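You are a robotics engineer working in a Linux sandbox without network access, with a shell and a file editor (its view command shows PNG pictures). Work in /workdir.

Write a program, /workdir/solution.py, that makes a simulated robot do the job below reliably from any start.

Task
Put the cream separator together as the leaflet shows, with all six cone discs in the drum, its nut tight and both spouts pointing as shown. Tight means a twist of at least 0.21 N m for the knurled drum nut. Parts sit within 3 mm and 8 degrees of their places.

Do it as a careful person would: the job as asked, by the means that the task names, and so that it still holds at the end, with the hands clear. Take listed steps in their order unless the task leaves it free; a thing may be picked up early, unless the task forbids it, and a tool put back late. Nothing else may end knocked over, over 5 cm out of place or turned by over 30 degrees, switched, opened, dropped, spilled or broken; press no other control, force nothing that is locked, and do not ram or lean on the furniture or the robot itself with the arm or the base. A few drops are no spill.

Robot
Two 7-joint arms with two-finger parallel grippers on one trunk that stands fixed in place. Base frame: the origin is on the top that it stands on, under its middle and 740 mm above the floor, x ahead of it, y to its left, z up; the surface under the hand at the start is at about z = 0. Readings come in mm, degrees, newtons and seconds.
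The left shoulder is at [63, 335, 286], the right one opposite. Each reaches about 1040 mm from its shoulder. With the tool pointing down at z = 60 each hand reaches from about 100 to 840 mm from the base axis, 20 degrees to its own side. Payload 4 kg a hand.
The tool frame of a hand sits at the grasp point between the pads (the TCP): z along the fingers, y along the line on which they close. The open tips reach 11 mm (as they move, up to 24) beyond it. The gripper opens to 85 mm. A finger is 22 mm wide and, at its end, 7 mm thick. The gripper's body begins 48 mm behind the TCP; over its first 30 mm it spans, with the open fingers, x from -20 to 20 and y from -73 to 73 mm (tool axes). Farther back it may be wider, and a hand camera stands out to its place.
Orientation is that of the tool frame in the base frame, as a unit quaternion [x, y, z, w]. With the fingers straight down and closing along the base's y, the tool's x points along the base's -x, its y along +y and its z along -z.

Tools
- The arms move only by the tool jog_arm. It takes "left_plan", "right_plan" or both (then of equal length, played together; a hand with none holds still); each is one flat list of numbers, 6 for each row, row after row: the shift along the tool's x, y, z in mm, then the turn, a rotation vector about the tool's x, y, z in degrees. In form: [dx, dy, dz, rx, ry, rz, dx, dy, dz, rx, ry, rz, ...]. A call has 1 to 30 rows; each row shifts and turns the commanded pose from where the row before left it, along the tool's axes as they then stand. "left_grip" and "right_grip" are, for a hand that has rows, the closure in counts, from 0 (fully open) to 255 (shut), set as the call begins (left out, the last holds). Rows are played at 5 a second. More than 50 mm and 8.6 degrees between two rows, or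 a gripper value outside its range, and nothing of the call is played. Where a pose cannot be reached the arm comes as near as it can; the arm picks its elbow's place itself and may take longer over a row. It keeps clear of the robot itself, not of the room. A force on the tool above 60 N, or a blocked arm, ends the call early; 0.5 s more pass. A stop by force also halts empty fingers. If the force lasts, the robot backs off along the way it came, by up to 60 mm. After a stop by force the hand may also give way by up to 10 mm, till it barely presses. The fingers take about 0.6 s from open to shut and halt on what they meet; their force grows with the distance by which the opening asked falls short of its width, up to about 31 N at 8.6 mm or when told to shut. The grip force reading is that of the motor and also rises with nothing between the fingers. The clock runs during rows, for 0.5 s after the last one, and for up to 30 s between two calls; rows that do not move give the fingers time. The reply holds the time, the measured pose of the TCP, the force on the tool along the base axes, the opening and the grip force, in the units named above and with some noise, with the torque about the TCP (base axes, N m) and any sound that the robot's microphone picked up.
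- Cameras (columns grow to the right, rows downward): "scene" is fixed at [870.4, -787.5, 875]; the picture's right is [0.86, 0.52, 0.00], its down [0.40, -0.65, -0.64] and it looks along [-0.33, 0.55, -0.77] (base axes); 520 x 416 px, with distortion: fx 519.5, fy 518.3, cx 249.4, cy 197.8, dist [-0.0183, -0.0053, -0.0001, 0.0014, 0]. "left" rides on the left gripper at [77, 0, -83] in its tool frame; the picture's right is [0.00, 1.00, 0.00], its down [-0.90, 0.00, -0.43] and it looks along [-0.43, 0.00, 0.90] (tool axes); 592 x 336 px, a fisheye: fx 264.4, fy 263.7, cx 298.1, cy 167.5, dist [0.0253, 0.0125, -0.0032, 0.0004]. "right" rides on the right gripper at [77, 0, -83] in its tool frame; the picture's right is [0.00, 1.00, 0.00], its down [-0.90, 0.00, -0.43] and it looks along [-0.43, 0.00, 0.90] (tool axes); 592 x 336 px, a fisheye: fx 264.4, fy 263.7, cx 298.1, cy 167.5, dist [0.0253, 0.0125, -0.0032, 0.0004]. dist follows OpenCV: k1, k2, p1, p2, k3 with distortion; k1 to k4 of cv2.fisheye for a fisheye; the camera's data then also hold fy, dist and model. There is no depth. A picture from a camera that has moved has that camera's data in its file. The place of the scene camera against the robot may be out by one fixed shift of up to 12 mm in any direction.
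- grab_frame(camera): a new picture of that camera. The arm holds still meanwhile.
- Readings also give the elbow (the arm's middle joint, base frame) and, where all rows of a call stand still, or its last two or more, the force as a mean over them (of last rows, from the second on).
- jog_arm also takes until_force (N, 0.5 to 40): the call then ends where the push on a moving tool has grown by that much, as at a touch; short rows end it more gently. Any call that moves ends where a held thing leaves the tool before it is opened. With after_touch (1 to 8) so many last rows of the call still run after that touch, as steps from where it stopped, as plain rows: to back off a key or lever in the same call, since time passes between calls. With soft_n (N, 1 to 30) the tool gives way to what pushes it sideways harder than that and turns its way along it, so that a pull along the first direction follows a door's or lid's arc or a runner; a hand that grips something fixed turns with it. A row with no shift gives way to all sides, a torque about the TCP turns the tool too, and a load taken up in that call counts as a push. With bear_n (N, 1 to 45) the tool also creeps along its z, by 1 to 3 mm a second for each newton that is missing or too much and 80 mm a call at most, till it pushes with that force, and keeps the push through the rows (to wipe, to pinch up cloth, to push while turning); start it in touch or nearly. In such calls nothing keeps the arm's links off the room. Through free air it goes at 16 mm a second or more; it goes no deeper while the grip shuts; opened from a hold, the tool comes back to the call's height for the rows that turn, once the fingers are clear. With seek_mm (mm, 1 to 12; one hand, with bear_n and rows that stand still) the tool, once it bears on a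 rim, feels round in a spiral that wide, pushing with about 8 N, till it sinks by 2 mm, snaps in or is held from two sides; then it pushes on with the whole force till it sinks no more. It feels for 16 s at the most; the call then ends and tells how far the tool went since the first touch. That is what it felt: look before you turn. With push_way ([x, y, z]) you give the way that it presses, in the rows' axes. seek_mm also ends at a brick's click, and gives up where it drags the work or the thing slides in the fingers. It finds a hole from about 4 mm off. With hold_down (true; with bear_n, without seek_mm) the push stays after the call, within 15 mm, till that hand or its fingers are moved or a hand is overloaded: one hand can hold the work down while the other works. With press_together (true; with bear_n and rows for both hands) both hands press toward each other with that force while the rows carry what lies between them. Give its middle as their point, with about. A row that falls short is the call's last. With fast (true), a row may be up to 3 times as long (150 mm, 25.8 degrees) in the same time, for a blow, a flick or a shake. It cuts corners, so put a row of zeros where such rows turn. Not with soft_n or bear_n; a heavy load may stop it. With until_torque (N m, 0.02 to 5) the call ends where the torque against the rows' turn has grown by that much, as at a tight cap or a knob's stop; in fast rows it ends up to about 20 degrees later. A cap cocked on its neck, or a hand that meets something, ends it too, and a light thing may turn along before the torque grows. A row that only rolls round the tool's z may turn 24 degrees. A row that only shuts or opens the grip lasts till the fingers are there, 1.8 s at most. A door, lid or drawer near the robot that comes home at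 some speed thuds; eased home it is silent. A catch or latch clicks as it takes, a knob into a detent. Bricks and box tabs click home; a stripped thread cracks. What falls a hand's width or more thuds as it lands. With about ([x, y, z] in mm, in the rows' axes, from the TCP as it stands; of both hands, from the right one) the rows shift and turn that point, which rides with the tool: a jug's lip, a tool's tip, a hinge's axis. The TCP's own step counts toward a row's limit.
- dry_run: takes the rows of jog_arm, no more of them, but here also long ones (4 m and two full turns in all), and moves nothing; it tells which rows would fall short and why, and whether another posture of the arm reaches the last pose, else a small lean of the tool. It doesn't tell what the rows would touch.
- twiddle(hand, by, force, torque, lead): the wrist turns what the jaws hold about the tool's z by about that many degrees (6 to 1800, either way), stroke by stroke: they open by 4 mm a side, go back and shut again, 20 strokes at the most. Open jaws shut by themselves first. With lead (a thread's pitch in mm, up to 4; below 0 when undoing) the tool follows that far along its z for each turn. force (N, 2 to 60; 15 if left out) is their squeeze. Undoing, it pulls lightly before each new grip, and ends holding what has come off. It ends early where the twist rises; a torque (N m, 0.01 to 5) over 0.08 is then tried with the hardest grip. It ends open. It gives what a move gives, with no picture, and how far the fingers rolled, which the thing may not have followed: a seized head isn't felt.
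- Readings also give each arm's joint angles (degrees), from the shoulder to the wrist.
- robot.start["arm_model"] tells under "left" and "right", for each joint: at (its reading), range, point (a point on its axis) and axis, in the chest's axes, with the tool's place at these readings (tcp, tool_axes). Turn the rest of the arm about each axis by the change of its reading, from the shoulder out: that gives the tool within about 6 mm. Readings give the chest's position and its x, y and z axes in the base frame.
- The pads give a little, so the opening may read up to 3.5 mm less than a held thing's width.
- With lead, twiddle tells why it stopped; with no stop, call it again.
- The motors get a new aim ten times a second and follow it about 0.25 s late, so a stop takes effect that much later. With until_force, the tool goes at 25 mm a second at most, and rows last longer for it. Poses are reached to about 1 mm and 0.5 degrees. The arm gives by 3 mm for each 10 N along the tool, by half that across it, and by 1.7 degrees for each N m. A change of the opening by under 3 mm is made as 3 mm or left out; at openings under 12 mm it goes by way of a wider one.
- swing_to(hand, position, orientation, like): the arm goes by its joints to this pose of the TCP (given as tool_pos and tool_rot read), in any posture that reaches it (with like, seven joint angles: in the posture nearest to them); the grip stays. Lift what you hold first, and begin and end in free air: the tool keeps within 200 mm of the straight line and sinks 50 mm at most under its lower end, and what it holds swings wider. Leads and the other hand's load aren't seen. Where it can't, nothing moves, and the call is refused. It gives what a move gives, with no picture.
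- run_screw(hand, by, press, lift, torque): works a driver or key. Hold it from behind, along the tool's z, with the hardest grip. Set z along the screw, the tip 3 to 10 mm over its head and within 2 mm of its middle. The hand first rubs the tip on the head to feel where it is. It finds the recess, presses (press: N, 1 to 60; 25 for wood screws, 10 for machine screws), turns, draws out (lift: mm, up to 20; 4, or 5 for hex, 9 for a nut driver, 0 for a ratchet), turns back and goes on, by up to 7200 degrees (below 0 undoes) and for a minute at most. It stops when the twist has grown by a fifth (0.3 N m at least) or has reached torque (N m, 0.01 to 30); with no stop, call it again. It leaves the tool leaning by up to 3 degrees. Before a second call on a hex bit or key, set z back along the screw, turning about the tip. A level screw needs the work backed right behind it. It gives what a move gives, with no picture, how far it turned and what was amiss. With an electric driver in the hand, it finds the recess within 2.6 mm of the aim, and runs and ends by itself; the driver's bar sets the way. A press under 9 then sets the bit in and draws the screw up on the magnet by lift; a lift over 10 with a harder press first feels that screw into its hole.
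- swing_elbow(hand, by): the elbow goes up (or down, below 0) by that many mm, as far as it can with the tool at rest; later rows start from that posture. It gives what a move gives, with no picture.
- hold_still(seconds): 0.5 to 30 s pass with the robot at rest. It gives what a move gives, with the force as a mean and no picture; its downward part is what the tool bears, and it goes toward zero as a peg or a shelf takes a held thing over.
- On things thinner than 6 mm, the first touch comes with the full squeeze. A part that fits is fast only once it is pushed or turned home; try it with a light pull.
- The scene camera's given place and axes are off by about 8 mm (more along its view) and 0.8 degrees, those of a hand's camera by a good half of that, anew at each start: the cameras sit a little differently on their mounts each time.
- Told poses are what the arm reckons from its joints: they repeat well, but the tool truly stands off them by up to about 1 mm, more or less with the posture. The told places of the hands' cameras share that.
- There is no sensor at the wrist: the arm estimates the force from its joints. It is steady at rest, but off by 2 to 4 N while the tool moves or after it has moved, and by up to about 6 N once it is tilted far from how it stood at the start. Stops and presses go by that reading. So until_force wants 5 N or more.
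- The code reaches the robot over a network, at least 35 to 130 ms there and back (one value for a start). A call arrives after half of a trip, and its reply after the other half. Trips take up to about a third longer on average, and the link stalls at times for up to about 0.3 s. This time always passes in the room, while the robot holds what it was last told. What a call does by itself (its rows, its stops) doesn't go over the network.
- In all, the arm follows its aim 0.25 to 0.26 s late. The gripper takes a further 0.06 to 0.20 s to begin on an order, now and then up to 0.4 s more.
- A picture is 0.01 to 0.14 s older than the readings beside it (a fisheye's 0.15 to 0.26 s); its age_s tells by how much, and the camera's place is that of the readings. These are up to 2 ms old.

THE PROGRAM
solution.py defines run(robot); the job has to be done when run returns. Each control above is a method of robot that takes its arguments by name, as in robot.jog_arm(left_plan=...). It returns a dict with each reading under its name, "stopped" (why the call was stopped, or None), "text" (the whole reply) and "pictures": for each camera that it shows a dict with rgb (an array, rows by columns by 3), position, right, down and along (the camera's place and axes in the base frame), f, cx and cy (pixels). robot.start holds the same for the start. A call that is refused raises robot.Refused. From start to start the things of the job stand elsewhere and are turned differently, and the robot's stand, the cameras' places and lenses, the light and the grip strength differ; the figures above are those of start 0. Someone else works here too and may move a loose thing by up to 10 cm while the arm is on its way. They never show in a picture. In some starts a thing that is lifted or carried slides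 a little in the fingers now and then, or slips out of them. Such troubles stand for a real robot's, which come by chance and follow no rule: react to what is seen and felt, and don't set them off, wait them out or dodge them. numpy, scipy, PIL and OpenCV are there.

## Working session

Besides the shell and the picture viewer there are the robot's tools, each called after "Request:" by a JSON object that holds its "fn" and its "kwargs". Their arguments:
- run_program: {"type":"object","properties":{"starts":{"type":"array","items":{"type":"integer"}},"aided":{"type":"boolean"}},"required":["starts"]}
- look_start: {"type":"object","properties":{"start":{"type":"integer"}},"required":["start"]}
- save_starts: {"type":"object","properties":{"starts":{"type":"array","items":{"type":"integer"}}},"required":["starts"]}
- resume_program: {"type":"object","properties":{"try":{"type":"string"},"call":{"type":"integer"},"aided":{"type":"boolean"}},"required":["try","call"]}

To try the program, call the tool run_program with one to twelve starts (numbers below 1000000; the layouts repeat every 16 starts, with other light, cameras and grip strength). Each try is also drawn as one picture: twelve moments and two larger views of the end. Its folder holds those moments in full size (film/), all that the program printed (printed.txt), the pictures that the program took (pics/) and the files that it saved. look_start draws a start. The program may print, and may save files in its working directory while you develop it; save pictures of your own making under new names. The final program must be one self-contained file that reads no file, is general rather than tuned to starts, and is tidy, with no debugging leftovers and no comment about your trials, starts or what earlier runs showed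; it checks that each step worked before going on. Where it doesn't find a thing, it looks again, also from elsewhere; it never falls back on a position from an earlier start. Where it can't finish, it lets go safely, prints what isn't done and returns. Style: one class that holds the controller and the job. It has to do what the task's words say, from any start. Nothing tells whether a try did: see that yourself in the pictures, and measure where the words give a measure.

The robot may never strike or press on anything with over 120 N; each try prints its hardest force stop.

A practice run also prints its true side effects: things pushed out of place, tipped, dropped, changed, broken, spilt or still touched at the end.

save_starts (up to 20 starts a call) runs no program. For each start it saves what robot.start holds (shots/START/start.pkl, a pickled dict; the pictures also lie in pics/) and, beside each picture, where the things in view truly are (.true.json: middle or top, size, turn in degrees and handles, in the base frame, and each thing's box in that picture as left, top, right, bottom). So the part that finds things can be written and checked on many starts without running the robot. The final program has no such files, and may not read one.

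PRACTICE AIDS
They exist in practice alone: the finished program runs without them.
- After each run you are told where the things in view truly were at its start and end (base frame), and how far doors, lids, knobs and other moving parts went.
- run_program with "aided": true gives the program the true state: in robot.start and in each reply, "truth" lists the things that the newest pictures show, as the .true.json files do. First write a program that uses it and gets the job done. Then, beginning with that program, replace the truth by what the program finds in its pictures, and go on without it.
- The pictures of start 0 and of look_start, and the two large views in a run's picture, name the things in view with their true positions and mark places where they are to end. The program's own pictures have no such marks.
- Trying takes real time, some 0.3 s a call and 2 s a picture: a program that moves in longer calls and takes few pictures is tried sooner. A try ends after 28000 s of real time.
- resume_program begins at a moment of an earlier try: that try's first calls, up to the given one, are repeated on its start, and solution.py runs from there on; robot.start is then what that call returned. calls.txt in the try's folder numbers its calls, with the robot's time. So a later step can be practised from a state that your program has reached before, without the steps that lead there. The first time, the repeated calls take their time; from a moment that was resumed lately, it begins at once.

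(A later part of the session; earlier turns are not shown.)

```bash
cd /workdir/dev; sed -n 331,780p p5_job.py
```

```text
            if 'out of reach' not in self.state['text']:
                raise
            self.unfold()

    def swing_to(self, pose):
        self.state = self.robot.swing_to(
            hand=self.hand, position=pose[:3, 3].tolist(), like=PARKED_JOINTS[self.hand],
            orientation=Rotation.from_matrix(pose[:3, :3]).as_quat().tolist())

    def unfold(self):
        """Swings the arm to its parking place and posture, if need be by way of a straight wrist."""
        try:
            self.swing_to(PARKED[self.hand])
        except self.robot.Refused:
            tool = self.tool()
            wrist = apply(tool, -HAND * Z)
            bend = swing(tool[:3, 2], wrist - self.state[f'{self.hand}_elbow'])
            self.play(rows_along([turn(share * bend, wrist) @ tool for share in np.linspace(0, 0.85, 16)]))
            self.swing_to(self.tool())
            self.swing_to(PARKED[self.hand])

    def use(self, hand):
        """Makes this the working hand, in a good posture and with the other one out of its way."""
        if hand != self.hand:
            self.park()
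            self.hand = hand
        if self.is_tangled():
            self.park()
            self.unfold()

    @contextlib.contextmanager
    def other_hand(self):
        """Lets the idle hand work for a while; the load stays where it is."""
        hand, load = self.hand, self.load
        self.hand, self.load = OTHER[hand], None
        try:
            yield
        finally:
            self.hand, self.load = hand, load

    # ------------------------------------------------------------------ seeing

    def look(self):
        picture = self.robot.grab_frame(camera=self.hand)['pictures'][self.hand]
        tool = told_pose(picture) @ inverse(MOUNT)
        tool[:3, 3] = self.tool()[:3, 3]
        view = make_view(picture, tool @ self.mount[self.hand], tool, self.opening())
        view.hand = self.hand
        return view

    def view_from(self, hand, tool):
        """A view from about this pose: higher or nearer where the things or the reach ask for it."""
        self.use(hand)
        heights, points = self.obstacles(20), hand_points(85)
        for _ in range(30):
            tool = raised(tool, max(25 - headroom(heights, tool, points), 0))
            if slack(hand, tool) > 0:
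                self.travel(tool, 85.3)
                break
            tool = within_reach(hand, tool, 12)
        return self.look()

    def tour(self, stations):
        return [self.view_from(hand, shift(x, y, 300) @ pointing_down(yaw)) for hand, x, y, yaw in stations]

    def sightings(self, views, kind):
        """Where the views may show a thing, with the scores, the likeliest first."""
        free = np.ones(MAP_SIZE, bool)
        if kind not in FIXTURES:
            taken = height_map(self.bodies(without=['leaflet']), 6)
            free = cv2.morphologyEx(taken, cv2.MORPH_CLOSE, np.ones((9, 9))) <= 12
            free &= height_map([(SHAPES['leaflet'], self.known('leaflet').pose)], 14) == 0
        free[:60] = False
        ground, others, fits = self.ground(), self.bodies(without=BOARDS), []
        for guess in candidates(layers_of(views, others), SHAPES[kind], attitudes(kind), free):
            guesses = [guess] if kind in FIXTURES else other_attitudes(views, kind, guess, others)
            fits.append(best_fit(views, kind, guesses, ground, others))
            if fits[-1][1] > CLEAR:
                break
        return ranked(fits)

    def views_round(self, place, height, turns, aside=0):
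        """Views of a place from this height, at several turns of the wrist."""
        over = shift(*place[:2], height)
        hand = max(HANDS, key=lambda hand: min(slack(hand, over @ pointing_down(0)), 10)
                   + SIDE[hand] * (place[1] - self.stand[1, 3]) / 100)
        return [self.view_from(hand, over @ pointing_down(outward(hand, place) + turned) @ shift(aside, 0, 0))
                for turned in turns]

    def close_views(self, place):
        """Three views of a place from close by, from different sides on which little covers it."""
        heights, points, options = self.obstacles(20), hand_points(85), []
        around, bodies = place + grid((15, 15), (15, 15), (0, 1)), self.bodies(without=BOARDS)
        leans = [0 * Z, *(lean * heading(way) for lean in (16, 32) for way in range(0, 360, 30))]
        for hand, lean, turned in itertools.product(HANDS, leans, range(-120, 121, 30)):
            level = shift(place) @ turn(lean) @ pointing_down(outward(hand, place) + turned)
            for back in range(130, 300, 20):
                tool = level @ shift(0, 0, -back)
                if headroom(heights, tool, points) > 25:
                    if slack(hand, tool) > 0 and twist(hand, tool) < 150 - norm(lean):
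                        eye = (tool @ MOUNT)[:3, 3]
                        merit = -60 * hidden(around, eye, bodies).mean() - norm(lean) / 3 - back / 4
                        options.append((merit, hand, tool, eye - place))
                    break
        views = []

        def worth(option):
            merit, hand, _, side = option
            apart = [angle_between(side, view.pose[:3, 3] - place) for view in views]
            return merit + min([32, *apart]) + 6 * (hand == self.hand)

        for _ in range(3):
            for _, hand, tool, _ in sorted(options, key=worth, reverse=True):
                if can_get_to(hand, tool, heights):
                    views.append(self.view_from(hand, tool))
                    break
        return views or self.views_round(place, 250, (-90, 0, 90))

    def spot(self, views, kind):
        """The pose of a thing if the views show it; doubtful sightings get a closer look."""
        for pose, score in self.sightings(views, kind):
            if DOUBTFUL < score < 0.55 and kind not in FIXTURES:
                closer, others = self.views_round(pose[:3, 3], 150, (-45, 45)), self.bodies(without=BOARDS)
                guesses = [pose, *other_attitudes(closer, kind, pose, others)]
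                pose, score = best_fit(closer, kind, guesses, self.ground(), others)
            if score > SURE:
                return pose
        return None

    def search(self, views, kind):
        """Looks for a thing that stands: in the views, then in new ones from all over."""
        for views in itertools.chain([views], map(self.tour, TOURS)):
            pose = self.spot(views, kind)
            if pose is not None:
                return pose
        raise LookupError(f'the {kind} is nowhere to be seen')

    def leads(self, views, kind, done):
        """Places, other than those that are done, where the views may show a fallen part."""
        others, supports = self.bodies(without=BOARDS), [self.ground(), self.heap()]
        covers, free = [(SHAPES['stand'][1:], self.stand), *others[1:]], np.ones(MAP_SIZE, bool)
        free[:50] = free[-20:] = False
        layer, doubtful = layers_of(views, covers, self.tops()), []

        def is_new(pose):
            return all(norm((middle_of(kind, pose) - old)[:2]) > 12 for old in done)

        for guess in filter(is_new, candidates(layer, main_body(kind), fallen_attitudes(kind), free)):
            nearest = nearest_views(views, guess, 3)
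            pose, score = fit_anyhow(nearest, kind, middle_of(kind, guess), 18, supports, others)
            if score > CLEAR and is_new(pose):
                yield middle_of(kind, pose)
            elif score > DOUBTFUL:
                doubtful.append((pose, score))
        yield from (middle_of(kind, pose) for pose, _ in ranked(doubtful)[:3] if is_new(pose))

    def examine(self, kind, place, extent, support):
        """Fits a part, in whatever attitude, to three close views of a place."""
        views, others = self.close_views(place), self.bodies(without=BOARDS)
        pose, score = fit_anyhow(views, kind, place, extent, [support, self.heap()], others)
        level = rests(SHAPES[kind], pose, self.ground())[:2][-1]
        if gap(SHAPES[kind], pose, level) < 3:
            pose = refine(views, SHAPES[kind], level, FLAT, others, (3, 2))[0]
        if kind == 'sealing ring':
            score *= min(0.4 + 2 * paint_match(views, SHAPES[kind], pose, others), 1)
        return pose, score - 0.6 * max(showing_through(views, SHAPES[kind], pose, others) - 0.2, 0)

    def likely_spots(self, step, place):
        """Where a lost part may be: on the machine, round the place of its loss, then all over."""
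        seat, ground, done = raised(self.stand @ step.seat, step.proud), self.ground(), []
        level = apply(seat, skin_of(SHAPES[step.kind]))[:, 2].min()
        on_machine = middle_of(step.kind, seat), 36, np.full(MAP_SIZE, level)
        over_machine = norm((place - seat[:3, 3])[:2]) < 60
        if over_machine:
            yield on_machine
        for stations in (None, *TOURS):
            views = self.tour(stations) if stations else self.views_round(place, 250, (-120, 0, 120), 50)
            for lead in self.leads(views, step.kind, done):
                done.append(lead)
                yield lead, 10, ground
            if not (stations or over_machine):
                yield np.r_[place[:2], 25], 36, ground
                yield on_machine

    def hunt(self, step, place):
        """Looks for a part that may lie anyhow, till it shows clearly or there is nowhere left."""
        pose, score = None, 0
        for spot in self.likely_spots(step, place):
            pose, score = best_of((pose, score), self.examine(step.kind, *spot))
            if score > CLEAR:
                break
        if score < SURE:
            raise LookupError(f'the {step.kind} is nowhere to be seen')
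        return pose

    def retrieve(self, step):
        """Finds a lost part. One that fell onto its seat counts as let go there."""
        pose = self.hunt(step, self.lost.place)
        if self.lost.release and misfit(step, inverse(self.stand) @ pose) < step.proud + 10:
            self.released = self.lost.release
        else:
            self.things.insert(0, SimpleNamespace(kind=step.kind, pose=pose, fallen=True))
        self.lost = None

    def calibrate_camera(self):
        """Views the stand at three turns of the wrist, which tells how the camera is mounted."""
        middle = outward(self.hand, self.stand[:3, 3])
        place = self.stand[:3, 3] - 25 * heading(middle) + 195 * Z
        views = []
        for turned in (-120, 0, 120):
            self.travel(shift(place) @ pointing_down(middle + turned))
            views.append(self.look())
        guess = nudged(views, SHAPES['stand'], self.stand, (), grid((10, 1), (10, 1), (0, 1)))
        mount, stand = calibrate(views, guess, self.mount[self.hand])
        score = min(refine([view], SHAPES['stand'], stand, [0.01] * 6, (), [2])[1] for view in views)
        if score < DOUBTFUL:
            self.park()
            raise RuntimeError('the stand is not where it was')
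        self.mount[self.hand], self.stand = mount, stand
        return score

    def survey(self):
        """Finds the stand, calibrates both hand cameras on it, then finds all the rest."""
        self.stand, self.things = None, []
        for self.hand in HANDS:
            self.unfold()
        views = self.tour(TOURS[0])
        for hand in HANDS:
            self.mount[hand] = mount_from_pads([view for view in views if view.hand == hand])
        for view in views:
            view.pose = view.tool @ self.mount[view.hand]
        self.stand = self.search(views, 'stand')
        for hand in HANDS:
            self.use(hand)
            self.calibrate_camera()
        for view in views:
            view.pose = view.tool @ self.mount[view.hand]
        for kind in FIXTURES[1:] + LOOSE_PARTS:
            pose = self.search(views, kind)
            for name, offset in ON_RACK if kind == 'full rack' else [(kind, np.eye(4))]:
                self.remember(name, pose @ offset)

    def locate(self, thing):
        """Measures a part from close by; tells how far it is from where it was thought to be."""
        views, shape, others = [self.look()], SHAPES[thing.kind], self.bodies(thing, BOARDS)
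        turns = np.outer(range(-12, 13, 3) if thing.kind == 'crank' else [0], Z)
        reach = 5 if thing.fallen else 12
        guess = nudged(views, shape, thing.pose, others, grid((reach, 1), (reach, 1), (0, 1)), turns)
        if thing.fallen:
            pose, score = rated(views, shape, guess, FLAT, others)
        else:
            pose, score = best_fit(views, thing.kind, [guess], self.ground(), others)
            if 'spout' in thing.kind and score > SURE:
                pose, score = aimed(views, thing.kind, pose, others)
        if score < (DOUBTFUL if thing.fallen else SURE):
            self.mislay(thing)
            raise RuntimeError(f'the {thing.kind} is no longer where it was')
        before, thing.pose = thing.pose, pose
        return gap(shape, before, pose)

    def mislay(self, thing):
        self.forget(thing)
        self.lose(thing.pose)

    def sight_machine(self, view, others):
        """Measures the stand, which is loose, and tells how well it shows: 0 if it does not."""
        whole = merged((shape, inverse(self.stand) @ pose) for shape, pose in self.machine())
        spread, on_table = (1, 1, 0.3, 0.02, 0.02, 0.5), raised(self.stand, -self.stand[2, 3])
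        pose, score = refine([view], whole, on_table, spread, others, (3, 2))
        if lean_of(view.tool) > STEEPEST:
            # Seen from the side, it also shows by how much the arm mistakes its own height.
            guess = nudged([view], whole, on_table, others, grid((4, 1), (4, 1), (5, 1)), toll=TOLL)
            moved, shown = refine([view], whole, guess, (1.5, 1.5, 2, *spread[3:]), others, (3, 2, 2))
            if shown > score + 0.05:
                pose, score = moved, shown
        for extents, good in (([16], 0.42), ([110, 16], 0.33)):
            if score < good:
                guess = on_table
                for extent in extents:
                    offsets = grid(*[(extent, 1 + extent // 100)] * 2, (0, 1))
                    guess = nudged([view], whole, guess, others, offsets, np.outer(range(-9, 10, 3), Z))
                moved, shown = refine([view], whole, guess, (2, 2, *spread[2:5], 4), others, (3, 2, 2))
                if shown > max(score, 0.4):
                    pose, score = moved, shown
        if score < DOUBTFUL:
            return 0
        self.stand = pose
        return score

    def find_machine(self):
        """Measures the stand with the hand that is empty."""
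        self.park()
        with self.other_hand():
            for turned in (0, -70, 70):
                if self.sight_machine(self.view_of_stand(turned), []) > 0.4:
                    return self.park()
            self.park()
        raise RuntimeError('the stand is not where it was')

    def view_of_stand(self, turned):
        yaw = outward(self.hand, self.stand[:3, 3]) + turned
        return self.view_from(self.hand, shift(self.stand[:3, 3]) @ pointing_down(yaw))

    def sight_load(self, view, swivel):
        """Measures how the part sits between the fingers, and tells how well it shows."""
        kind, others = self.load.kind, self.bodies(without=BOARDS)
        pads = view.tool @ shift(0, 0, tip_reach(self.load.grip.width) - 5)
        shape, before = SHAPES[kind], view.tool @ self.load.held
        spread, axes, pinch = (2, 1, 1, 1, swivel, min(swivel, 1)), pads[:3, :3].T, pads[:3, 3]
        pose, score = refine([view], shape, before, spread, others, (4, 2, 2), pads)
        tilted = grid((2, 1), (1, 1), (2, 1)), grid((9, 3), (2 * swivel, 3), (6, 3))
        slid = grid((14, 1), (0, 1), (14, 1)), grid((0, 1), (8 * swivel, 4), (0, 1))
        bar = score + (0.06 if score > SURE else 0.03)
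        for offsets, turns in [] if score > CLEAR else [tilted] if score > SURE else [tilted, slid]:
            guess = nudged([view], shape, before, others, offsets @ axes, turns @ axes, pinch, TOLL)
            fit = refine([view], shape, guess, spread, others, (3, 2, 2), pads)
            worth = fit[1] - TOLL * norm(apply(fit[0] @ inverse(before), pinch) - pinch)
            if worth > bar:
                (pose, score), bar = fit, worth
        if score < 0.28:
            self.load.unseen += 1
            self.load.gone |= kind == 'sealing ring'
            raise RuntimeError(f'the {kind} does not show between the fingers')
        if 'spout' in kind:
            turned, shown = aimed([view], kind, pose, others)
            pose = turned if shown > SURE else pose
        self.load.held = inverse(view.tool) @ pose
        return score

    def sight_offered(self, thing, views):
        """Measures a part that is held out, in views of both hands."""
        shape, (offering, taking) = SHAPES[thing.kind], views
        others = [*self.machine(), *offering.hand_bodies, *taking.hand_bodies]
        guess = nudged(views, shape, thing.pose, others, grid(*[(4.5, 1.5)] * 3))
        pose, score = refine(views, shape, guess, (3, 3, 3, 4, 4, 4), others, (4, 3, 2))
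        if score < DOUBTFUL:
            raise RuntimeError(f'the {thing.kind} does not show to the other hand')
        thing.pose = pose
        return score

    def sight_seated(self, step, height=0):
        """Measures a part that was let go at its seat; in doubt, looks from elsewhere too."""
        shape, spread, views = SHAPES[step.kind], (1, 1, 2, 2, 2, 4), []
        for turned in (None, -50, 50):
            at_hand = turned is None and norm((self.tool() - self.stand)[:2, 3]) < 150
            views.append(self.look() if at_hand else self.view_of_stand(turned or 0))
            self.sight_machine(views[-1], [(shape, raised(self.stand @ step.seat, height))])
            seat, others = raised(self.stand @ step.seat, height), self.machine()
            pose, score = refine(views, shape, seat, spread, others, (4, 3, 2), seat)
            if score < 0.48:
                guess = nudged(views, shape, seat, others, grid((3, 1), (3, 1), (7, 1)) + (6 - height / 2) * Z,
                               grid((8, 2), (8, 2), (0, 1)), toll=TOLL)
                askew, shown = refine(views, shape, guess, spread, others, (3, 2, 2), guess)
                if shown - TOLL * norm((askew - seat)[:3, 3]) > score:
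                    pose, score = askew, shown
            if 'spout' in step.kind and score > 0.4:
                pose, score = aimed(views, step.kind, pose, others)
            home = misfit(step, inverse(self.stand) @ raised(pose, -height)) < step.leeway + height / 2
            if score > 0.4 and (home or len(views) > 1):
                return pose
        self.lose(self.stand, self.released)
        raise RuntimeError(f'the {step.kind} does not show in its place')

    # ------------------------------------------------------------------ picking up

    def way_in(self, step):
        return self.stand[:3, :3] @ step.way

    def seat_for(self, step, held, yaw, before=0):
        """The tool's pose that puts a part held like this on its seat, or so far before it."""
        tool = self.stand @ step.seat @ inverse(held)
        if step.round:
            tool = turn(Z * (yaw - bearing(tool[:3, 0])), self.stand[:3, 3]) @ tool
        return shift(-self.way_in(step) * before) @ tool

    def yaw_at_stand(self, hand, step, grip, held, heights):
        """The wrist's yaw that suits a part held like this best at the stand, and its merit."""
        middle, points, options = outward(hand, self.stand[:3, 3]), hand_points(grip.width), []
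        if not grip.to_seat:
            return NO_WAY, middle
        top = max(apply(pose, skin_of(shape))[:, 2].max() for shape, pose in self.machine()[-2:])
        over = max(step.entry, (top - step.seat[2, 3]) * -step.way[2]) + 22
        for turned in range(-135, 136, 15) if step.round else [0]:
            poses = [self.seat_for(step, held, middle + turned, before) for before in (0, over)]
            spare = min(min(slack(hand, pose), headroom(heights, pose, points), 10) for pose in poses)
            options.append((spare - abs(turned) / 60 if spare >= 0 else NO_WAY, middle + turned))
        return max(options)

    def judge(self, step, thing=None):
        """A function that tells how well a grasp of a part suits a hand at the stand."""
        heights, merits = height_map(self.bodies(thing)[len(self.machine()):], 6), {}

        def merit_at_stand(hand, grip, grasp):
            held = inverse(grasp)
            key = (hand, grip.to_seat, *(held[:, 2:] if step.round else held).round(2).ravel())
            if key not in merits:
                merits[key] = self.yaw_at_stand(hand, step, grip, held, heights)[0]
            return merits[key]

        return merit_at_stand

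    def plans(self, step, thing):
        """Each hand, grasp and opening of the fingers with which a part can be picked up."""
        posts = [(SHAPES[other.kind], other.pose) for other in self.things if other.kind in POSTS
                 and norm((other.pose - thing.pose)[:2, 3]) > 8]
        around = self.bodies(thing, POSTS) + posts
        maps = [height_map(around, margin) for margin in (2, 6, 12)]
        skin, merit_at_stand = apply(thing.pose, skin_of(SHAPES[thing.kind])), self.judge(step, thing)
        options = [*grasps(step), *(rescue_grasps(step.kind, thing.pose) if thing.fallen else ())]
        for hand, play, (grip, grasp, way, awkward) in itertools.product(HANDS, (18, 9), options):
            tool, up, wide = thing.pose @ grasp, thing.pose[:3, :3] @ way, min(grip.width + play, 85.3)
            if (up[2] < 0.2 or lean_of(tool) > STEEPEST or slack(hand, tool) < 0
                    or lean_of(tool) > 35 and twist(hand, tool) > 110):
                continue
            points = np.vstack([hand_points(wide), hand_points(grip.width)])
            above = shift(up * max((skin @ up).max() + 22 - (apply(tool, points) @ up).min(), 32)) @ tool
            ease = min(min(slack(hand, pose), headroom(maps[0], np.eye(4), arm_points(hand, pose)) / 2)
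                       for pose in (tool, above))
            room = sum(min(headroom(heights, tool, points) + grip.press, headroom(heights, above, points)) > 0.5
                       for heights in maps)
            if ease < 0 or not room:
                continue
            yaw, at_stand = bearing(tool[:3, 0]), merit_at_stand(hand, grip, grasp)
            repeats = sum(old.hand == hand and abs(wrap(old.yaw - yaw)) < 25 for old in self.tried)
            merit = (at_stand + min(ease, 10) + 8 * room + play / 2 - 0.7 * awkward - 3 * repeats
                     - abs(wrap(yaw - outward(hand, tool[:3, 3]))) / 40 + 0.5 * (hand == self.hand))
            yield SimpleNamespace(merit=merit, hand=hand, grip=grip, grasp=grasp, wide=wide, yaw=yaw,
                                  direct=at_stand > NO_WAY, back=inverse(tool) @ above)

    def plan(self, step, thing):
        """The best of the plans; for a fallen part, one after which the other hand can take over."""
        plans = sorted(self.plans(step, thing), key=lambda plan: -plan.merit)
        heights, sorts = height_map(self.bodies(), 16), {}
        for plan in plans:
            sort = (plan.hand, plan.grip.width, plan.grip.tips, *(4 * plan.grasp[2, :3]).round())
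            if sort not in sorts and can_get_to(plan.hand, thing.pose @ plan.grasp @ plan.back, heights):
                sorts[sort] = plan
                if (plan.direct or plan.grip in step.grips
                        or self.meeting(step, plan.hand, plan.grip, inverse(plan.grasp))):
                    return plan
        return next(iter(sorts.values() or ([] if thing.fallen else plans)), None)

    def meeting(self, step, giver, held_by, held):
        """A plan for the other hand to take a part that is held like this, and the part's pose for it."""
        hand, skin, plans = OTHER[giver], skin_of(SHAPES[step.kind])[::3], []
        merit_at_stand, heights = self.judge(step), height_map(self.bodies(), 30)
        for play, (grip, grasp, _, awkward) in itertools.product((18, 9), grasps(step)):
            wide = min(grip.width + play, 85.3)
            if wide > grip.width + 8 and angle_between((held @ grasp)[:3, 2], Z) > 70:
                merit = merit_at_stand(hand, grip, grasp) + play - 0.7 * awkward
```

```bash
cd /workdir/dev; sed -n 781,1223p p5_job.py
```

```text
                plans.append(SimpleNamespace(merit=merit, hand=hand, grip=grip, grasp=grasp, wide=wide,
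                                             back=shift(0, 0, -60)))
        found = []
        for plan in sorted(plans, key=lambda plan: -plan.merit):
            if len(found) > 8 or found and plan.merit < found[0].merit - 30:
                break
            if not (fouls(plan.wide, apply(inverse(plan.grasp), skin))
                    or hands_clash(held @ plan.grasp, held_by.width, (plan.wide, plan.grip.width))):
                tools = {giver: inverse(held), hand: plan.grasp}
                poses = [(pose, ease) for pose, ease in meeting_poses(step.kind, tools)
                         if all(headroom(heights, pose @ tool, hand_points(85)) > 30 for tool in tools.values())]
                if poses:
                    plan.pose, ease = best_of(*poses)
                    plan.merit += ease
                    found.append(plan)
        return max(found, key=lambda plan: plan.merit, default=None)

    def ways_to_drag(self, thing):
        """Fingertips' poses on a part and ways from there, each with how crowded it is at the end."""
        shape, middle, points = SHAPES[thing.kind], middle_of(thing.kind, thing.pose), hand_points(0)
        skin, top = apply(thing.pose, skin_of(shape)[::3]), height_map([(shape, thing.pose)], 4)
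        bare, near, far = (height_map(self.bodies(thing), margin) for margin in (0, 4, 40))
        lowest = min(headroom(bare, np.eye(4), skin), 0) - 3
        for hand, direction, lean in itertools.product(HANDS, range(0, 360, 20), (0, 15, 30)):
            way = heading(direction)
            tool = shift(middle) @ turn(np.cross(Z, way) * lean) @ pointing_down(outward(hand, middle))
            tool = raised(tool, -headroom(top, tool, points))
            if all(slack(hand, step @ tool) > 0 and headroom(near, step @ tool, points) > -2
                   and headroom(bare, step, skin) > lowest
                   for step in (shift(way * length) for length in range(0, DRAG + 1, 10))):
                outlying = norm((middle + DRAG * way - (500, -100, 0)) * (1, 0.3, 0)) / 8
                yield far[cells_of(skin + DRAG * way)].mean() + outlying + lean / 5, hand, tool, way

    def drag(self, thing):
        """Draws a part that no hand can take toward the open table."""
        levels = apply(thing.pose, skin_of(SHAPES[thing.kind]))[:, 2]
        heights = height_map(self.bodies(), 16)
        for _, hand, tool, way in sorted(self.ways_to_drag(thing), key=lambda option: option[0]):
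            if levels.min() < 40 and can_get_to(hand, raised(tool, 12), heights):
                self.use(hand)
                self.travel(raised(tool, 12), 0)
                self.push(raised(tool, -np.ptp(levels)), -Z, 6)
                stroke = [shift(way * length) @ self.tool() for length in range(0, DRAG + 1, 5)]
                self.bear_down(4, rows_along(stroke))
                self.move(raised(self.tool(), levels.max() + 50 - self.tool()[2, 3]), step=25)
                return

    def approach(self, step):
        """Brings a hand before the part and measures it; gives the part and the plan for it."""
        thing = self.known(step.kind)
        for _ in range(3):
            plan = self.plan(step, thing)
            if plan is None:
                if thing.fallen:
                    self.drag(thing)
                self.mislay(thing)
                break
            self.tried.append(plan)
            self.use(plan.hand)
            self.travel(thing.pose @ plan.grasp @ plan.back, plan.wide)
            if self.locate(thing) < 5:
                return thing, plan
        raise RuntimeError(f'no hand can take the {step.kind} as it lies')

    def close_on(self, thing, plan):
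        """Moves the open fingers round a part and shuts them; gives the load that this makes."""
        tool = thing.pose @ plan.grasp
        above = tool @ plan.back
        self.move(above, step=20)
        if self.push(tool, unit((tool - above)[:3, 3]), 10) > 4:
            self.move(above, step=20)
            raise RuntimeError(f'the fingers met something on their way to the {thing.kind}')
        self.settle(tool)
        if thing.kind == 'sealing ring':
            self.pinch_lightly(55.6)
        else:
            self.set_fingers(0)
        if not self.holds(plan.grip):
            self.set_fingers(plan.wide)
            self.move(above, step=20)
            raise RuntimeError(f'the fingers did not close on the {thing.kind}')
        return SimpleNamespace(kind=thing.kind, grip=plan.grip, back=plan.back, source=thing, places=[],
                               held=inverse(self.tool()) @ thing.pose, gone=False, unseen=0, offers=0,
                               leniency=0, blind=False)

    def pick(self, step):
        thing, plan = self.approach(step)
        self.load, by_rescue = self.close_on(thing, plan), plan.grip not in step.grips
        self.forget(thing)
        if step.kind == 'sealing ring':
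            self.lift_ring(step)
        way = unit(self.tool()[:3, :3] @ plan.back[:3, 3]) if thing.fallen and not by_rescue else Z
        if not self.move(shift(32 * way) @ self.tool(), step=16) or not self.carries():
            raise RuntimeError(f'the {step.kind} did not come up')
        if by_rescue:
            self.sight_load(self.look(), 4)

    def pinch_lightly(self, opening):
        """Closes on soft rubber again and again, till the motor only just feels it."""
        for _ in range(14):
            forces = []
            for _ in range(3):
                self.set_fingers(opening)
                forces.append(self.state[f'{self.hand}_finger_force'])
            if 0.25 < np.mean(forces) < 0.8:
                return
            opening += 0.33 * np.sign(np.mean(forces) - 0.5)
            self.set_fingers(opening + 5)

    def lift_ring(self, step):
        """Lifts the ring a little; if it has slid down the pads, it is put back for a new grip."""
        low, shape = self.tool(), SHAPES[step.kind]
        self.move(raised(low, 16))
        view, others = self.look(), self.bodies(without=BOARDS)
        wanted = view.tool @ self.load.held
        guess = nudged([view], shape, raised(wanted, -8), others, grid((3, 1), (3, 1), (9, 1)))
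        pose, score = refine([view], shape, guess, (2, 2, 2, 2, 2, 0.1), others, (3, 2, 2))
        sunk = (wanted - pose)[2, 3]
        if score > 0.35 and sunk < 3.5 and tilt_of(inverse(wanted) @ pose) < 8:
            return
        self.move(raised(low, np.clip(sunk + 4, 0, 16)), step=8, rest=1)
        self.things.insert(0, self.load.source)
        self.let_go()
        self.move(raised(low, 35))
        raise RuntimeError('the sealing ring slid in the fingers')

    # ------------------------------------------------------------------ changing the grip

    def regrip(self, step):
        """Gives up a grip that is of no use at the stand: to the other hand, or else to the table."""
        load, plan = self.load, None
        if load.grip not in step.grips and load.offers < 3:
            load.offers += 1
            plan = self.meeting(step, self.hand, load.grip, load.held)
        if plan:
            self.hand_over(plan)
        else:
            self.set_down(step)

    def hand_over(self, plan):
        """Holds the load out; lets go only once the other hand has it."""
        self.travel(plan.pose @ inverse(self.load.held))
        self.sight_load(self.look(), 4)
        load, offering = self.load, self.tool()
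        thing = SimpleNamespace(kind=load.kind, pose=offering @ load.held)
        with self.other_hand():
            self.use(self.hand)
            self.travel(stood_back(self.hand, thing.pose @ plan.grasp), plan.wide)
            self.move(thing.pose @ plan.grasp @ plan.back, step=25, rest=1)
            taking = self.look()
        self.sight_offered(thing, [self.look(), taking])
        load.held = inverse(offering) @ thing.pose
        with self.other_hand():
            taken = self.close_on(thing, plan)
        self.let_go()
        self.hand, self.load = plan.hand, taken
        self.clear_other_hand()
        self.sight_load(self.look(), 4)

    def clear_other_hand(self):
        with self.other_hand():
            if not self.is_parked():
                self.move(self.tool() @ shift(0, 0, -65), stood_back(self.hand, self.tool()), step=20)
                self.park()

    def clear_places(self, kind, rest, margin):
        """For each place on the bare table, the nearest to the stand first, a part's poses there."""
        skin, heights = apply(rest, skin_of(SHAPES[kind])[::5]), height_map(self.bodies(), margin)
        places = grid((175, 25), (500, 25), (0, 1)) + (475, -75, 0)
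        for place in sorted(places, key=lambda p: norm(p - self.stand[:3, 3] + 60 * X)):
            poses = [shift(place) @ turn(Z * yaw) for yaw in range(0, 360, 20)]
            poses = [pose @ rest for pose in poses if not heights[cells_of(apply(pose, skin))].any()]
            if poses and all(norm(place[:2] - old) > 70 for old in self.load.places):
                yield poses

    def place_for_load(self, step, for_good):
        """A pose for the load on a clear patch of the table, from which it can be put on if possible."""
        hand, held, heights = self.hand, self.load.held, height_map(self.bodies(), 8)
        points = hand_points(min(self.load.grip.width + 12, 85.3))

        def ease(pose):
            tool = pose @ inverse(held)
            poses = tool, tool @ self.load.back
            room = min(*(headroom(heights, pose, points) + 1 for pose in poses),
                       headroom(heights, np.eye(4), arm_points(hand, tool)))
            return (min(*(slack(hand, pose) for pose in (*poses, raised(tool, 60))), 100 * room, 10)
                    - twist(hand, tool) * (1 + lean_of(tool) / 10) / 60)

        def leads_to_seat(pose):
            plan = self.plan(step, SimpleNamespace(kind=step.kind, pose=pose, fallen=False))
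            return plan and plan.direct

        for rest, meant in ways_to_leave(self.load):
            places = itertools.chain(*(itertools.islice(self.clear_places(step.kind, rest, margin), 120)
                                       for margin in ((30, 14) if meant else (45, 25))))
            poses = (pose for pose in (max(poses, key=ease) for poses in places) if ease(pose) > 0)
            for pose in itertools.islice(poses, 40):
                if for_good or not meant or leads_to_seat(pose):
                    return pose
        raise LookupError(f'there is no room to put the {step.kind} down')

    def set_down(self, step, for_good=False):
        """Puts the load on the table; one that may have toppled there has to be looked for."""
        pose, load = self.place_for_load(step, for_good), self.load
        load.places.append(pose[:2, 3])
        self.travel(raised(pose @ inverse(load.held), 20))
        self.push(raised(pose @ inverse(load.held), -8), -Z, 6)
        self.let_go()
        self.remember(step.kind, pose)
        self.things.insert(0, self.things.pop())
        self.move(self.tool() @ load.back, step=20, rest=1)
        if (is_tipped(pose) or load.unseen > 1) and not for_good:
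            self.mislay(self.things[0])
            self.move(raised(self.tool(), 70))

    def let_go(self):
        self.set_fingers(min(self.load.grip.width + 12, 85.3))
        self.load = None

    # ------------------------------------------------------------------ putting on

    def line_up(self, step, aside):
        """Brings the load just before its guide; gives the tool's pose with the load seated.

        aside: an offset across the way in, along the camera's view and square to it.
        """
        beside_stand = height_map(self.bodies()[len(self.machine()):], 4)
        merit, yaw = self.yaw_at_stand(self.hand, step, self.load.grip, self.load.held, beside_stand)
        if merit == NO_WAY:
            self.regrip(step)
            raise RuntimeError(f'the {step.kind} needed another grip')

        def ready(before=step.entry + 7):
            tool = self.seat_for(step, self.load.held, yaw, before)
            square = unit(np.cross(self.way_in(step), (tool @ MOUNT)[:3, 2]))
            return shift(aside[0] * np.cross(square, self.way_in(step)) + aside[1] * square) @ tool

        if np.abs(ready() - self.tool()).max() > 6:
            self.travel(shift(-self.way_in(step) * 8) @ ready())
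        for _ in range(4):
            before, view = ready(), self.look()
            self.sight_load(view, self.load.grip.swivel)
            shown = self.sight_machine(view, [(SHAPES[step.kind], view.tool @ self.load.held)])
            if not (shown or self.load.blind):
                self.find_machine()
                self.load.blind = True
                raise RuntimeError(f'the stand did not show past the {step.kind}')
            self.settle(ready())
            if gap([KNUCKLE], before, ready()) < 2.5:
                break
        return ready(0)

    def put_on(self, step):
        """Lines the load up and slides it home, again if it catches; then lets go of it."""
        way = self.way_in(step)
        for aside in SECOND_AIMS * (2 if step.kind == 'tap' else 1):
            seated = self.line_up(step, aside)
            goal = shift(-way * (step.drop or -1.5)) @ seated
            short = self.push(goal, way, 5 if step.kind == 'crank' else 7)
            if not self.carries():
                raise RuntimeError(f'the {step.kind} left the fingers')
            if step.kind == 'crank' and 4 < short < 12:
                short = self.push(shift(way * short) @ self.tool(), way, 5)
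            if step.kind == 'drum bottom' and 7 < short < 14:
                short = self.find_socket(goal)
            if short < step.proud + 5:
                self.released = SimpleNamespace(load=self.load, hand=self.hand, tool=self.tool())
                self.let_go()
                self.move(self.drawn_back(step, self.tool()), step=25, rest=1)
                return
            self.move(shift(-way * (step.entry + 7)) @ seated, step=10, rest=1)
        raise RuntimeError(f'the {step.kind} does not go home')

    def drawn_back(self, step, tool):
        """The tool's pose with the open fingers clear of a part that they have put on."""
        return tool @ shift(0, 0, -45) if step.kind == 'crank' else raised(tool, 45)

    def find_socket(self, goal):
        """Turns the drum bottom on the spindle till its square socket drops over it."""
        axis, start = self.stand[:3, 3], self.tool()
        sense = max((1, -1), key=lambda s: slack(self.hand, turn(Z * s * 90, axis) @ start))
        for _ in range(10):
            tool = self.tool()
            self.bear_down(5, rows_along([turn(Z * sense * 2 * k, axis) @ tool for k in range(6)]))
            if (self.tool() - goal)[2, 3] < 8:
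                break
        return self.push(raised(self.tool(), (goal - self.tool())[2, 3]), -Z, 7)

    def tighten(self, step):
        """Takes the nut squarely, runs it down in long strokes and tightens it to the torque."""
        grip, square, *_ = next(grasps(step))
        wide, advance = grip.width + 12, NUT_PITCH * NUT_STROKE / 360

        def hold(hand, height, turned=NUT_STROKE / 2):
            return self.seat_for(step, inverse(square), outward(hand, self.stand[:3, 3]) + turned, height + 2)

        self.use(max(HANDS, key=lambda hand: min(slack(hand, hold(hand, 45)), 5) + (hand == self.hand)))
        self.travel(hold(self.hand, 45), wide)
        proud = min((self.sight_seated(step, step.proud) - step.seat)[2, 3], step.proud)
        self.move(hold(self.hand, 45), hold(self.hand, proud), step=15, rest=1, opening=wide)
        for height in np.arange(proud, 0.3, -advance):
            self.settle(hold(self.hand, height))
            self.set_fingers(0)
            turning = self.bear_down(4, rolls(NUT_STROKE), until_torque=0.5)
            self.set_fingers(wide)
            if not turning:
                break
            self.play(rolls(-NUT_STROKE))
        stops = 0
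        for _ in range(5):
            self.settle(hold(self.hand, 0, 40))
            self.state = self.robot.twiddle(hand=self.hand, by=360, lead=NUT_PITCH, torque=NUT_TORQUE)
            stops += 'rose to the torque' in (self.state['stopped'] or '')
            if stops == 2:
                self.move(raised(self.tool(), 45), rest=1)
                return
        raise RuntimeError('the drum nut does not come tight')

    def stand_upright(self, step, pose):
        """Rights the tap, which has play in its socket, between fingers that close along its lean."""
        grip, square, *_ = next(grasps(step))
        proud, wide = max((pose - self.stand @ step.seat)[2, 3], 0), grip.width + 34

        def hold(hand, height):
            middle = outward(hand, self.stand[:3, 3])
            turned = wrap(2 * (bearing(pose[:3, 2]) + 90 - middle)) / 2
            return self.seat_for(step, inverse(square), middle + turned, height)

        self.use(max(HANDS, key=lambda hand: min(slack(hand, hold(hand, 45)), 5) + (hand == self.hand)))
        self.travel(hold(self.hand, proud + 45), wide)
        self.push(hold(self.hand, proud), -Z, 7)
        self.settle(hold(self.hand, proud))
        if proud > 3:
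            self.set_fingers(0)
            self.push(hold(self.hand, -1), -Z, 7)
        self.play([np.zeros(6)] * 8, grip.width + 2.5)
        self.set_fingers(wide)
        self.move(hold(self.hand, 45), step=25, rest=1)

    def correct(self, step, pose):
        """Presses down a part that was dropped into place, or takes any other off again."""
        load, tool, way = self.released.load, self.released.tool, self.way_in(step)
        point, opening = Z * load.grip.tips, min(load.grip.width + 12, 85.3)
        tool = shift(apply(pose, point) - apply(tool @ load.held, point)) @ tool
        self.use(self.released.hand)
        if gap([KNUCKLE], self.tool(), self.drawn_back(step, tool)) > 30:
            self.travel(self.drawn_back(step, tool))
        self.move(self.drawn_back(step, tool), opening=load.grip.width - 8 if step.drop else opening)
        self.push(tool, tool[:3, 2], 7)
        if not step.drop:
            self.set_fingers(0)
        if step.drop or not self.holds(load.grip):
            self.set_fingers(opening)
            self.move(self.drawn_back(step, self.tool()), step=25, rest=1)
            return
        load.held, load.gone, load.unseen = inverse(self.tool()) @ pose, False, 0
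        self.load, self.released = load, None
        self.move(shift(-way * (step.entry + 7)) @ self.tool(), step=10, rest=1)

    # ------------------------------------------------------------------ the steps

    def fit(self, step):
        """Does one step of the leaflet, or what is left of it, and checks it."""
        if self.lost:
            self.retrieve(step)
        if not self.released:
            if not self.load:
                self.pick(step)
            self.put_on(step)
        if step.proud:
            self.tighten(step)
        if step.kind == 'tap':
            self.state = self.robot.hold_still(seconds=TAP_ROCKS)
        pose = self.sight_seated(step)
        off = misfit(step, inverse(self.stand) @ pose)
        if off > step.leeway + self.released.load.leniency:
            self.released.load.leniency += 0.1 if step.kind == 'tap' else 0.3
            if step.kind == 'tap':
                self.stand_upright(step, pose)
            elif not step.proud:
                self.correct(step, pose)
            raise RuntimeError(f'the {step.kind} was not quite in its place')
        if off > step.leeway:
            print(f'The {step.kind} seems to sit {off:.1f} mm off its place.')
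        self.released, self.tried = None, []
        turned = bearing((inverse(self.stand @ step.seat) @ pose)[:3, 0])
        self.fitted.append(SimpleNamespace(kind=step.kind, seat=step.seat @ turn(Z * turned)))

    def recover(self, attempt):
        """After a mishap: frees the fingers of a lost load; now and then, doubts how a part lies."""
        step, load, tool = self.current_step(), self.load, self.tool()
        thing = None if load or self.released or self.lost else self.known(step.kind)
        self.clear_other_hand()
        if load and not self.carries():
            seated = self.seat_for(step, load.held, bearing(tool[:3, 0]))
            release = SimpleNamespace(load=load, hand=self.hand, tool=seated)
            self.lose(tool @ load.held, release if load.grip.to_seat and slack(self.hand, seated) > 0 else None)
            self.let_go()
            self.move(within_reach(self.hand, self.drawn_back(step, tool), 12), step=25, rest=1)
        elif load and load.unseen > 2:
            self.set_down(step)
        elif thing and self.tried and attempt % (2 if thing.fallen else 4) == 0:
            self.mislay(thing)
        self.use(self.hand)

    def persist(self, action, tries):
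        """Does something, and begins it anew after each mishap."""
        for attempt in range(tries):
            try:
                if attempt:
                    self.recover(attempt)
                return action()
            except (RuntimeError, self.robot.Refused) as trouble:
                print(f'Trying again: {trouble}.')
        raise LookupError('this step failed too often')

    def withdraw(self):
        """Puts down what is still held, and takes both hands away from the machine."""
        self.clear_other_hand()
        if self.load:
            self.set_down(self.current_step(), for_good=True)
        self.park()

    def assemble(self):
        for step in LEAFLET[len(self.fitted):]:
            self.persist(functools.partial(self.fit, step), 20 if step.kind == 'sealing ring' else 14)

    def run(self):
        try:
            self.persist(self.survey, 3)
            self.assemble()
        except LookupError as trouble:
            print(f'Giving up: {trouble}.')
        try:
            self.persist(self.withdraw, 3)
        except LookupError as trouble:
            print(f'The hands are not clear: {trouble}.')
        undone = [step.kind for step in LEAFLET[len(self.fitted):]]
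        print(f'Not fitted: {", ".join(undone)}.' if undone else 'The separator is put together.')


def run(robot):
    Assembler(robot).run()
```

```bash
cd /workdir/dev; cat lg.sh lh.sh; cat x_debug.py; ls ../runs | tail -15; cat r_all.py
```

```text
#!/bin/bash
# lg.sh RUN PATTERN [max lines] : the log of those steps
awk -v p="$2" '/^-- /{on=($0 ~ p)} on' /workdir/runs/$1/log.txt | sed 's/  */ /g; s/\[ /[/g; s/ \]/]/g; s/\.0\([],]\)/\1/g' | grep -v "^ stand 0\.[5-9]\|^== snap.*trouble" | cut -c1-${4:-230} | head -${3:-40}
#!/bin/bash
# lh.sh RUN PATTERN [first] [count] : the rescue story of those steps
./lg.sh $1 "$2" 1000 400 | grep -v "unfold\|^ fit\|^ push\|^ moved\|^ \[\]\|anyhow\|^--\|^ picked\|^ trouble\|SET DOWN\|HUNT\|^ shut\|^ stand\|^Trying again: the part was\|another grip" | sed "s/p0[0-9]*_[lr]_[a-z_]*//; s/merit //; s/ wide [0-9]*//; s/\.[0-9]\b//g; s/ yaw / y/g; s/\[\.\]//" | tail -n +${3:-1} | head -${4:-30} | cut -c1-170

import pickle, time as _time, traceback, sys
np.set_printoptions(suppress=True, linewidth=200, precision=2)
def fmt(p): return f'{p[:3,3].round(1)} z{(p[:3,2][:2]*57.3).round(1)} yaw {bearing(p[:3,0]):.1f}'
class Spy:
    """counts calls, logs the unusual lines of replies"""
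    def __init__(s, robot, n=0): s.r, s.n, s.start, s.Refused = robot, n, robot.start, robot.Refused; s.truth = {}; s.last = robot.start
    def __getattr__(s, name):
        def call(**kw):
            try: L = getattr(s.r, name)(**kw)
            finally: s.n += 1
            s.last = L
            extra = [l for l in L['text'].split('\n') if l and not l.startswith(('left_', 'right_', 'chest', 'time', 'truth', 'hardest', 'stops so')) and 'joints allow' not in l]
            if extra and name != 'grab_frame': print(f'   ![{s.n}]', ' | '.join(extra).replace('the force on the tool changed by as much as was asked; the commanded pose now lies on the row\'s line, as far along as the tool got', 'touch')[:420])
            return L
        return call
_best_fit = best_fit
def best_fit(views, kind, *a):
    p, sc = _best_fit(views, kind, *a); print(f'  fit {kind} {sc:.2f}', fmt(p)); return p, sc
_fit_anyhow = fit_anyhow
def fit_anyhow(views, kind, place, extent, *a):
    p, sc = _fit_anyhow(views, kind, place, extent, *a); print(f'  anyhow e{extent} {sc:.2f}', middle_of(kind, p).round(), f'tilt {tilt_of(p):.0f}', flush=True); return p, sc
class Dev(Assembler):
    tag = ''
    def look(s):
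        v = super().look(); L = s.robot.last; hand = s.hand
        s.pname = f'p{s.robot.n:04d}_{hand[0]}_{s.tag}'.replace(' ', '_')
        pickle.dump(dict(pic=L['pictures'][hand], hand=hand, truth=L.get('truth'), read={k: x for k, x in s.state.items() if k not in ('pictures', 'truth')}, world=s.world()), open(s.pname + '.pkl', 'wb'))
        return v
    def world(s): return {k: x for k, x in vars(s).items() if k not in ('robot', 'state', 'view', 'fitted')} | {'count': len(s.fitted)}
    def snap(s, name):
        pickle.dump(s.world(), open(f'snap{s.robot.n}.pkl', 'wb')); print(f'== snap {s.robot.n} t={s.state["time"]} cpu={_time.process_time():.0f} {name}', flush=True)
    def restore(s, f):
        vars(s).update(pickle.load(open(f, 'rb'))); s.tried = []; s.lost = getattr(s, 'lost', None); [vars(t).setdefault('fallen', False) for t in s.things]; s.fitted = LEAFLET[:s.count]; s.robot.n = int(f.split('snap')[-1][:-4])
    def show(s, tag=''):
        L = s.state; h = s.hand
        print(f'  {tag} {h[0]} pos', L[h + '_tool_pos'], 'open', L[h + '_opening'], L[h + '_finger_force'], 'q', [int(x) for x in L[h + '_joint angles']], 'elb', round(L[h + '_elbow'][2] - elbow_for(h, s.tool(h))[0][2]), 'n', s.robot.n)
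    def tru(s, name, near=None):
        T = [t for t in s.robot.last.get('truth') or [] if name in t['name'] and (name != 'float' or t['name'] == name)]
        if near is not None: T = sorted(T, key=lambda t: np.linalg.norm(np.array(t['centre']) - near))[:1]
        return [f"T{t['centre']} y{t['yaw']} t{t['tilt']} z{t['foot_top_z']}" for t in T]
    def calibrate_camera(s):
        r = super().calibrate_camera(); d = inverse(MOUNT) @ s.mount[s.hand]; print(f'  cal {s.hand} {r:.2f}', d[:3, 3], rotation_vector(d), fmt(s.stand), s.tru('stand')); return r
    def survey(s): s.tag = 'survey'; super().survey(); s.snap('survey')
    def plan(s, step, thing):
        p = super().plan(step, thing); print(*((f'  plan {p.hand} merit {p.merit:.1f} wide {p.wide:.0f} grip {p.grip.width}/{p.grip.tips} lean {lean_of(p.grasp):.0f}', fmt(thing.pose @ p.grasp)) if p else ['  NO PLAN'])); return p
    def locate(s, thing):
        try: r = super().locate(thing); print(f'  moved {r:.1f}', end=''); return r
        finally: print('  loc', s.pname, s.tru(thing.kind, thing.pose[:3, 3]))
    def pick(s, step): super().pick(step); s.show('picked')
    def unfold(s): s.show('unfold'); super().unfold(); s.show('unfolded')
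    def sight_load(s, view, sw):
        a = s.load.held; r = super().sight_load(view, sw); d = s.load.held @ inverse(a)
        print(f'  held {r:.2f} d', (s.load.held - a)[:3, 3].round(1), rotation_vector(d).round(1), 'open', s.opening(), s.pname, s.tru(s.load.kind, s.tool()[:3, 3]), (view.tool @ s.load.held)[:3, 3].round(1)); return r
    def sight_machine(s, view, others):
        b = s.stand; r = super().sight_machine(view, others); print(f'  stand {r:.2f} d', (s.stand - b)[:3, 3].round(1), f'yaw {bearing(s.stand[:3,0]):.1f}', s.tru('stand')); return r
    def push(s, goal, way, force):
        r = super().push(goal, way, force); print(f'  push short {r:.1f} off', (s.tool() - goal)[:3, 3].round(1), 'F', s.state[s.hand + '_force'], 'n', s.robot.n); return r
    def lift_ring(s, step):
        o = s.opening()
        try: super().lift_ring(step)
        finally: print('  ring', o, s.opening(), s.pname, s.tru('ring'))
    def sight_seated(s, step, height=0):
        r = super().sight_seated(step, height); seat = s.stand @ step.seat
        print(f'  check {LAST[0]:.2f}', fmt(inverse(seat) @ r), f'misfit {misfit(step, inverse(s.stand) @ r):.1f}', s.pname, s.tru(step.kind, seat[:3, 3] + 8 * Z)); return r
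    def meeting(s, *a):
        p = super().meeting(*a)
        if s.load: print(*((f'  meeting {p.hand} merit {p.merit:.1f} wide {p.wide:.0f} grip {p.grip.width} lean {lean_of(p.grasp):.0f} tilts {lean_of(p.pose @ inverse(a[3])):.0f} {lean_of(p.pose @ p.grasp):.0f}',) if p else ['  NO MEETING']))
        return p
    def sight_offered(s, thing, views):
        a = thing.pose; s.show('offered')
        with s.other_hand(): s.show('taker')
        r = super().sight_offered(thing, views); print(f'  offered {r:.2f} d', (thing.pose - a)[:3, 3].round(1), rotation_vector(thing.pose @ inverse(a)).round(1), s.pname, s.tru(thing.kind, a[:3, 3]), middle_of(thing.kind, thing.pose).round(1)); return r
    def hand_over(s, plan): super().hand_over(plan); s.show('handed')
    def examine(s, *a):
        p, sc = super().examine(*a); print(f'  examined {sc:.2f}', s.pname); return p, sc
    def drag(s, thing): print('  DRAG', len(list(s.ways_to_drag(thing)))); super().drag(thing); s.show('dragged')
    def set_fingers(s, o):
        super().set_fingers(o)
        if o == 0 and s.tag != 'drum nut': print('  shut', s.opening())
    def set_down(s, step, for_good=False): print('  SET DOWN'); super().set_down(step, for_good)
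    def place_for_load(s, step, for_good):
        p = super().place_for_load(step, for_good); print('  place', fmt(p), f'tilt {tilt_of(p):.0f} tool', fmt(p @ inverse(s.load.held))); return p
    def hunt(s, step, place):
        print('  HUNT', place.round()); p = super().hunt(step, place); print('  found', fmt(p), f'tilt {tilt_of(p):.0f}', s.tru(step.kind, p[:3, 3])); return p
    def fit(s, step):
        s.tag = step.kind; print('--', len(s.fitted), step.kind); super().fit(step); s.snap(step.kind)
    def recover(s, attempt):
        s.show('trouble'); print('   ', s.tru(s.tag, s.tool()[:3, 3])); s.snap('trouble'); super().recover(attempt)
LAST = [0]; _refine = refine
def refine(*a):
    r = _refine(*a); LAST[0] = r[1]; return r
def guarded(f, b):
    out = sys.stdout; sys.stdout = open('log.txt', 'w'); msg = 'finished'
    try: f()
    except Exception as e: traceback.print_exc(file=sys.stdout); msg = repr(e)[:200]; b.snap('error')
    sys.stdout.close(); sys.stdout = out
    print(len(b.fitted), 'fitted;', msg, '; t', b.state['time'], [l.strip().split(': ')[-1][4:50] for l in open('log.txt') if l.startswith(('Trying', 'Giving'))])
050_start137
051_start132
052_start133
053_start138
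053_start139
053_start140
053_start141
053_start142
053_start143
053_start144
053_start145
053_start146
053_start147
053_start148
053_start149
def run(robot):
    b = Dev(Spy(robot)); guarded(b.run, b)
```

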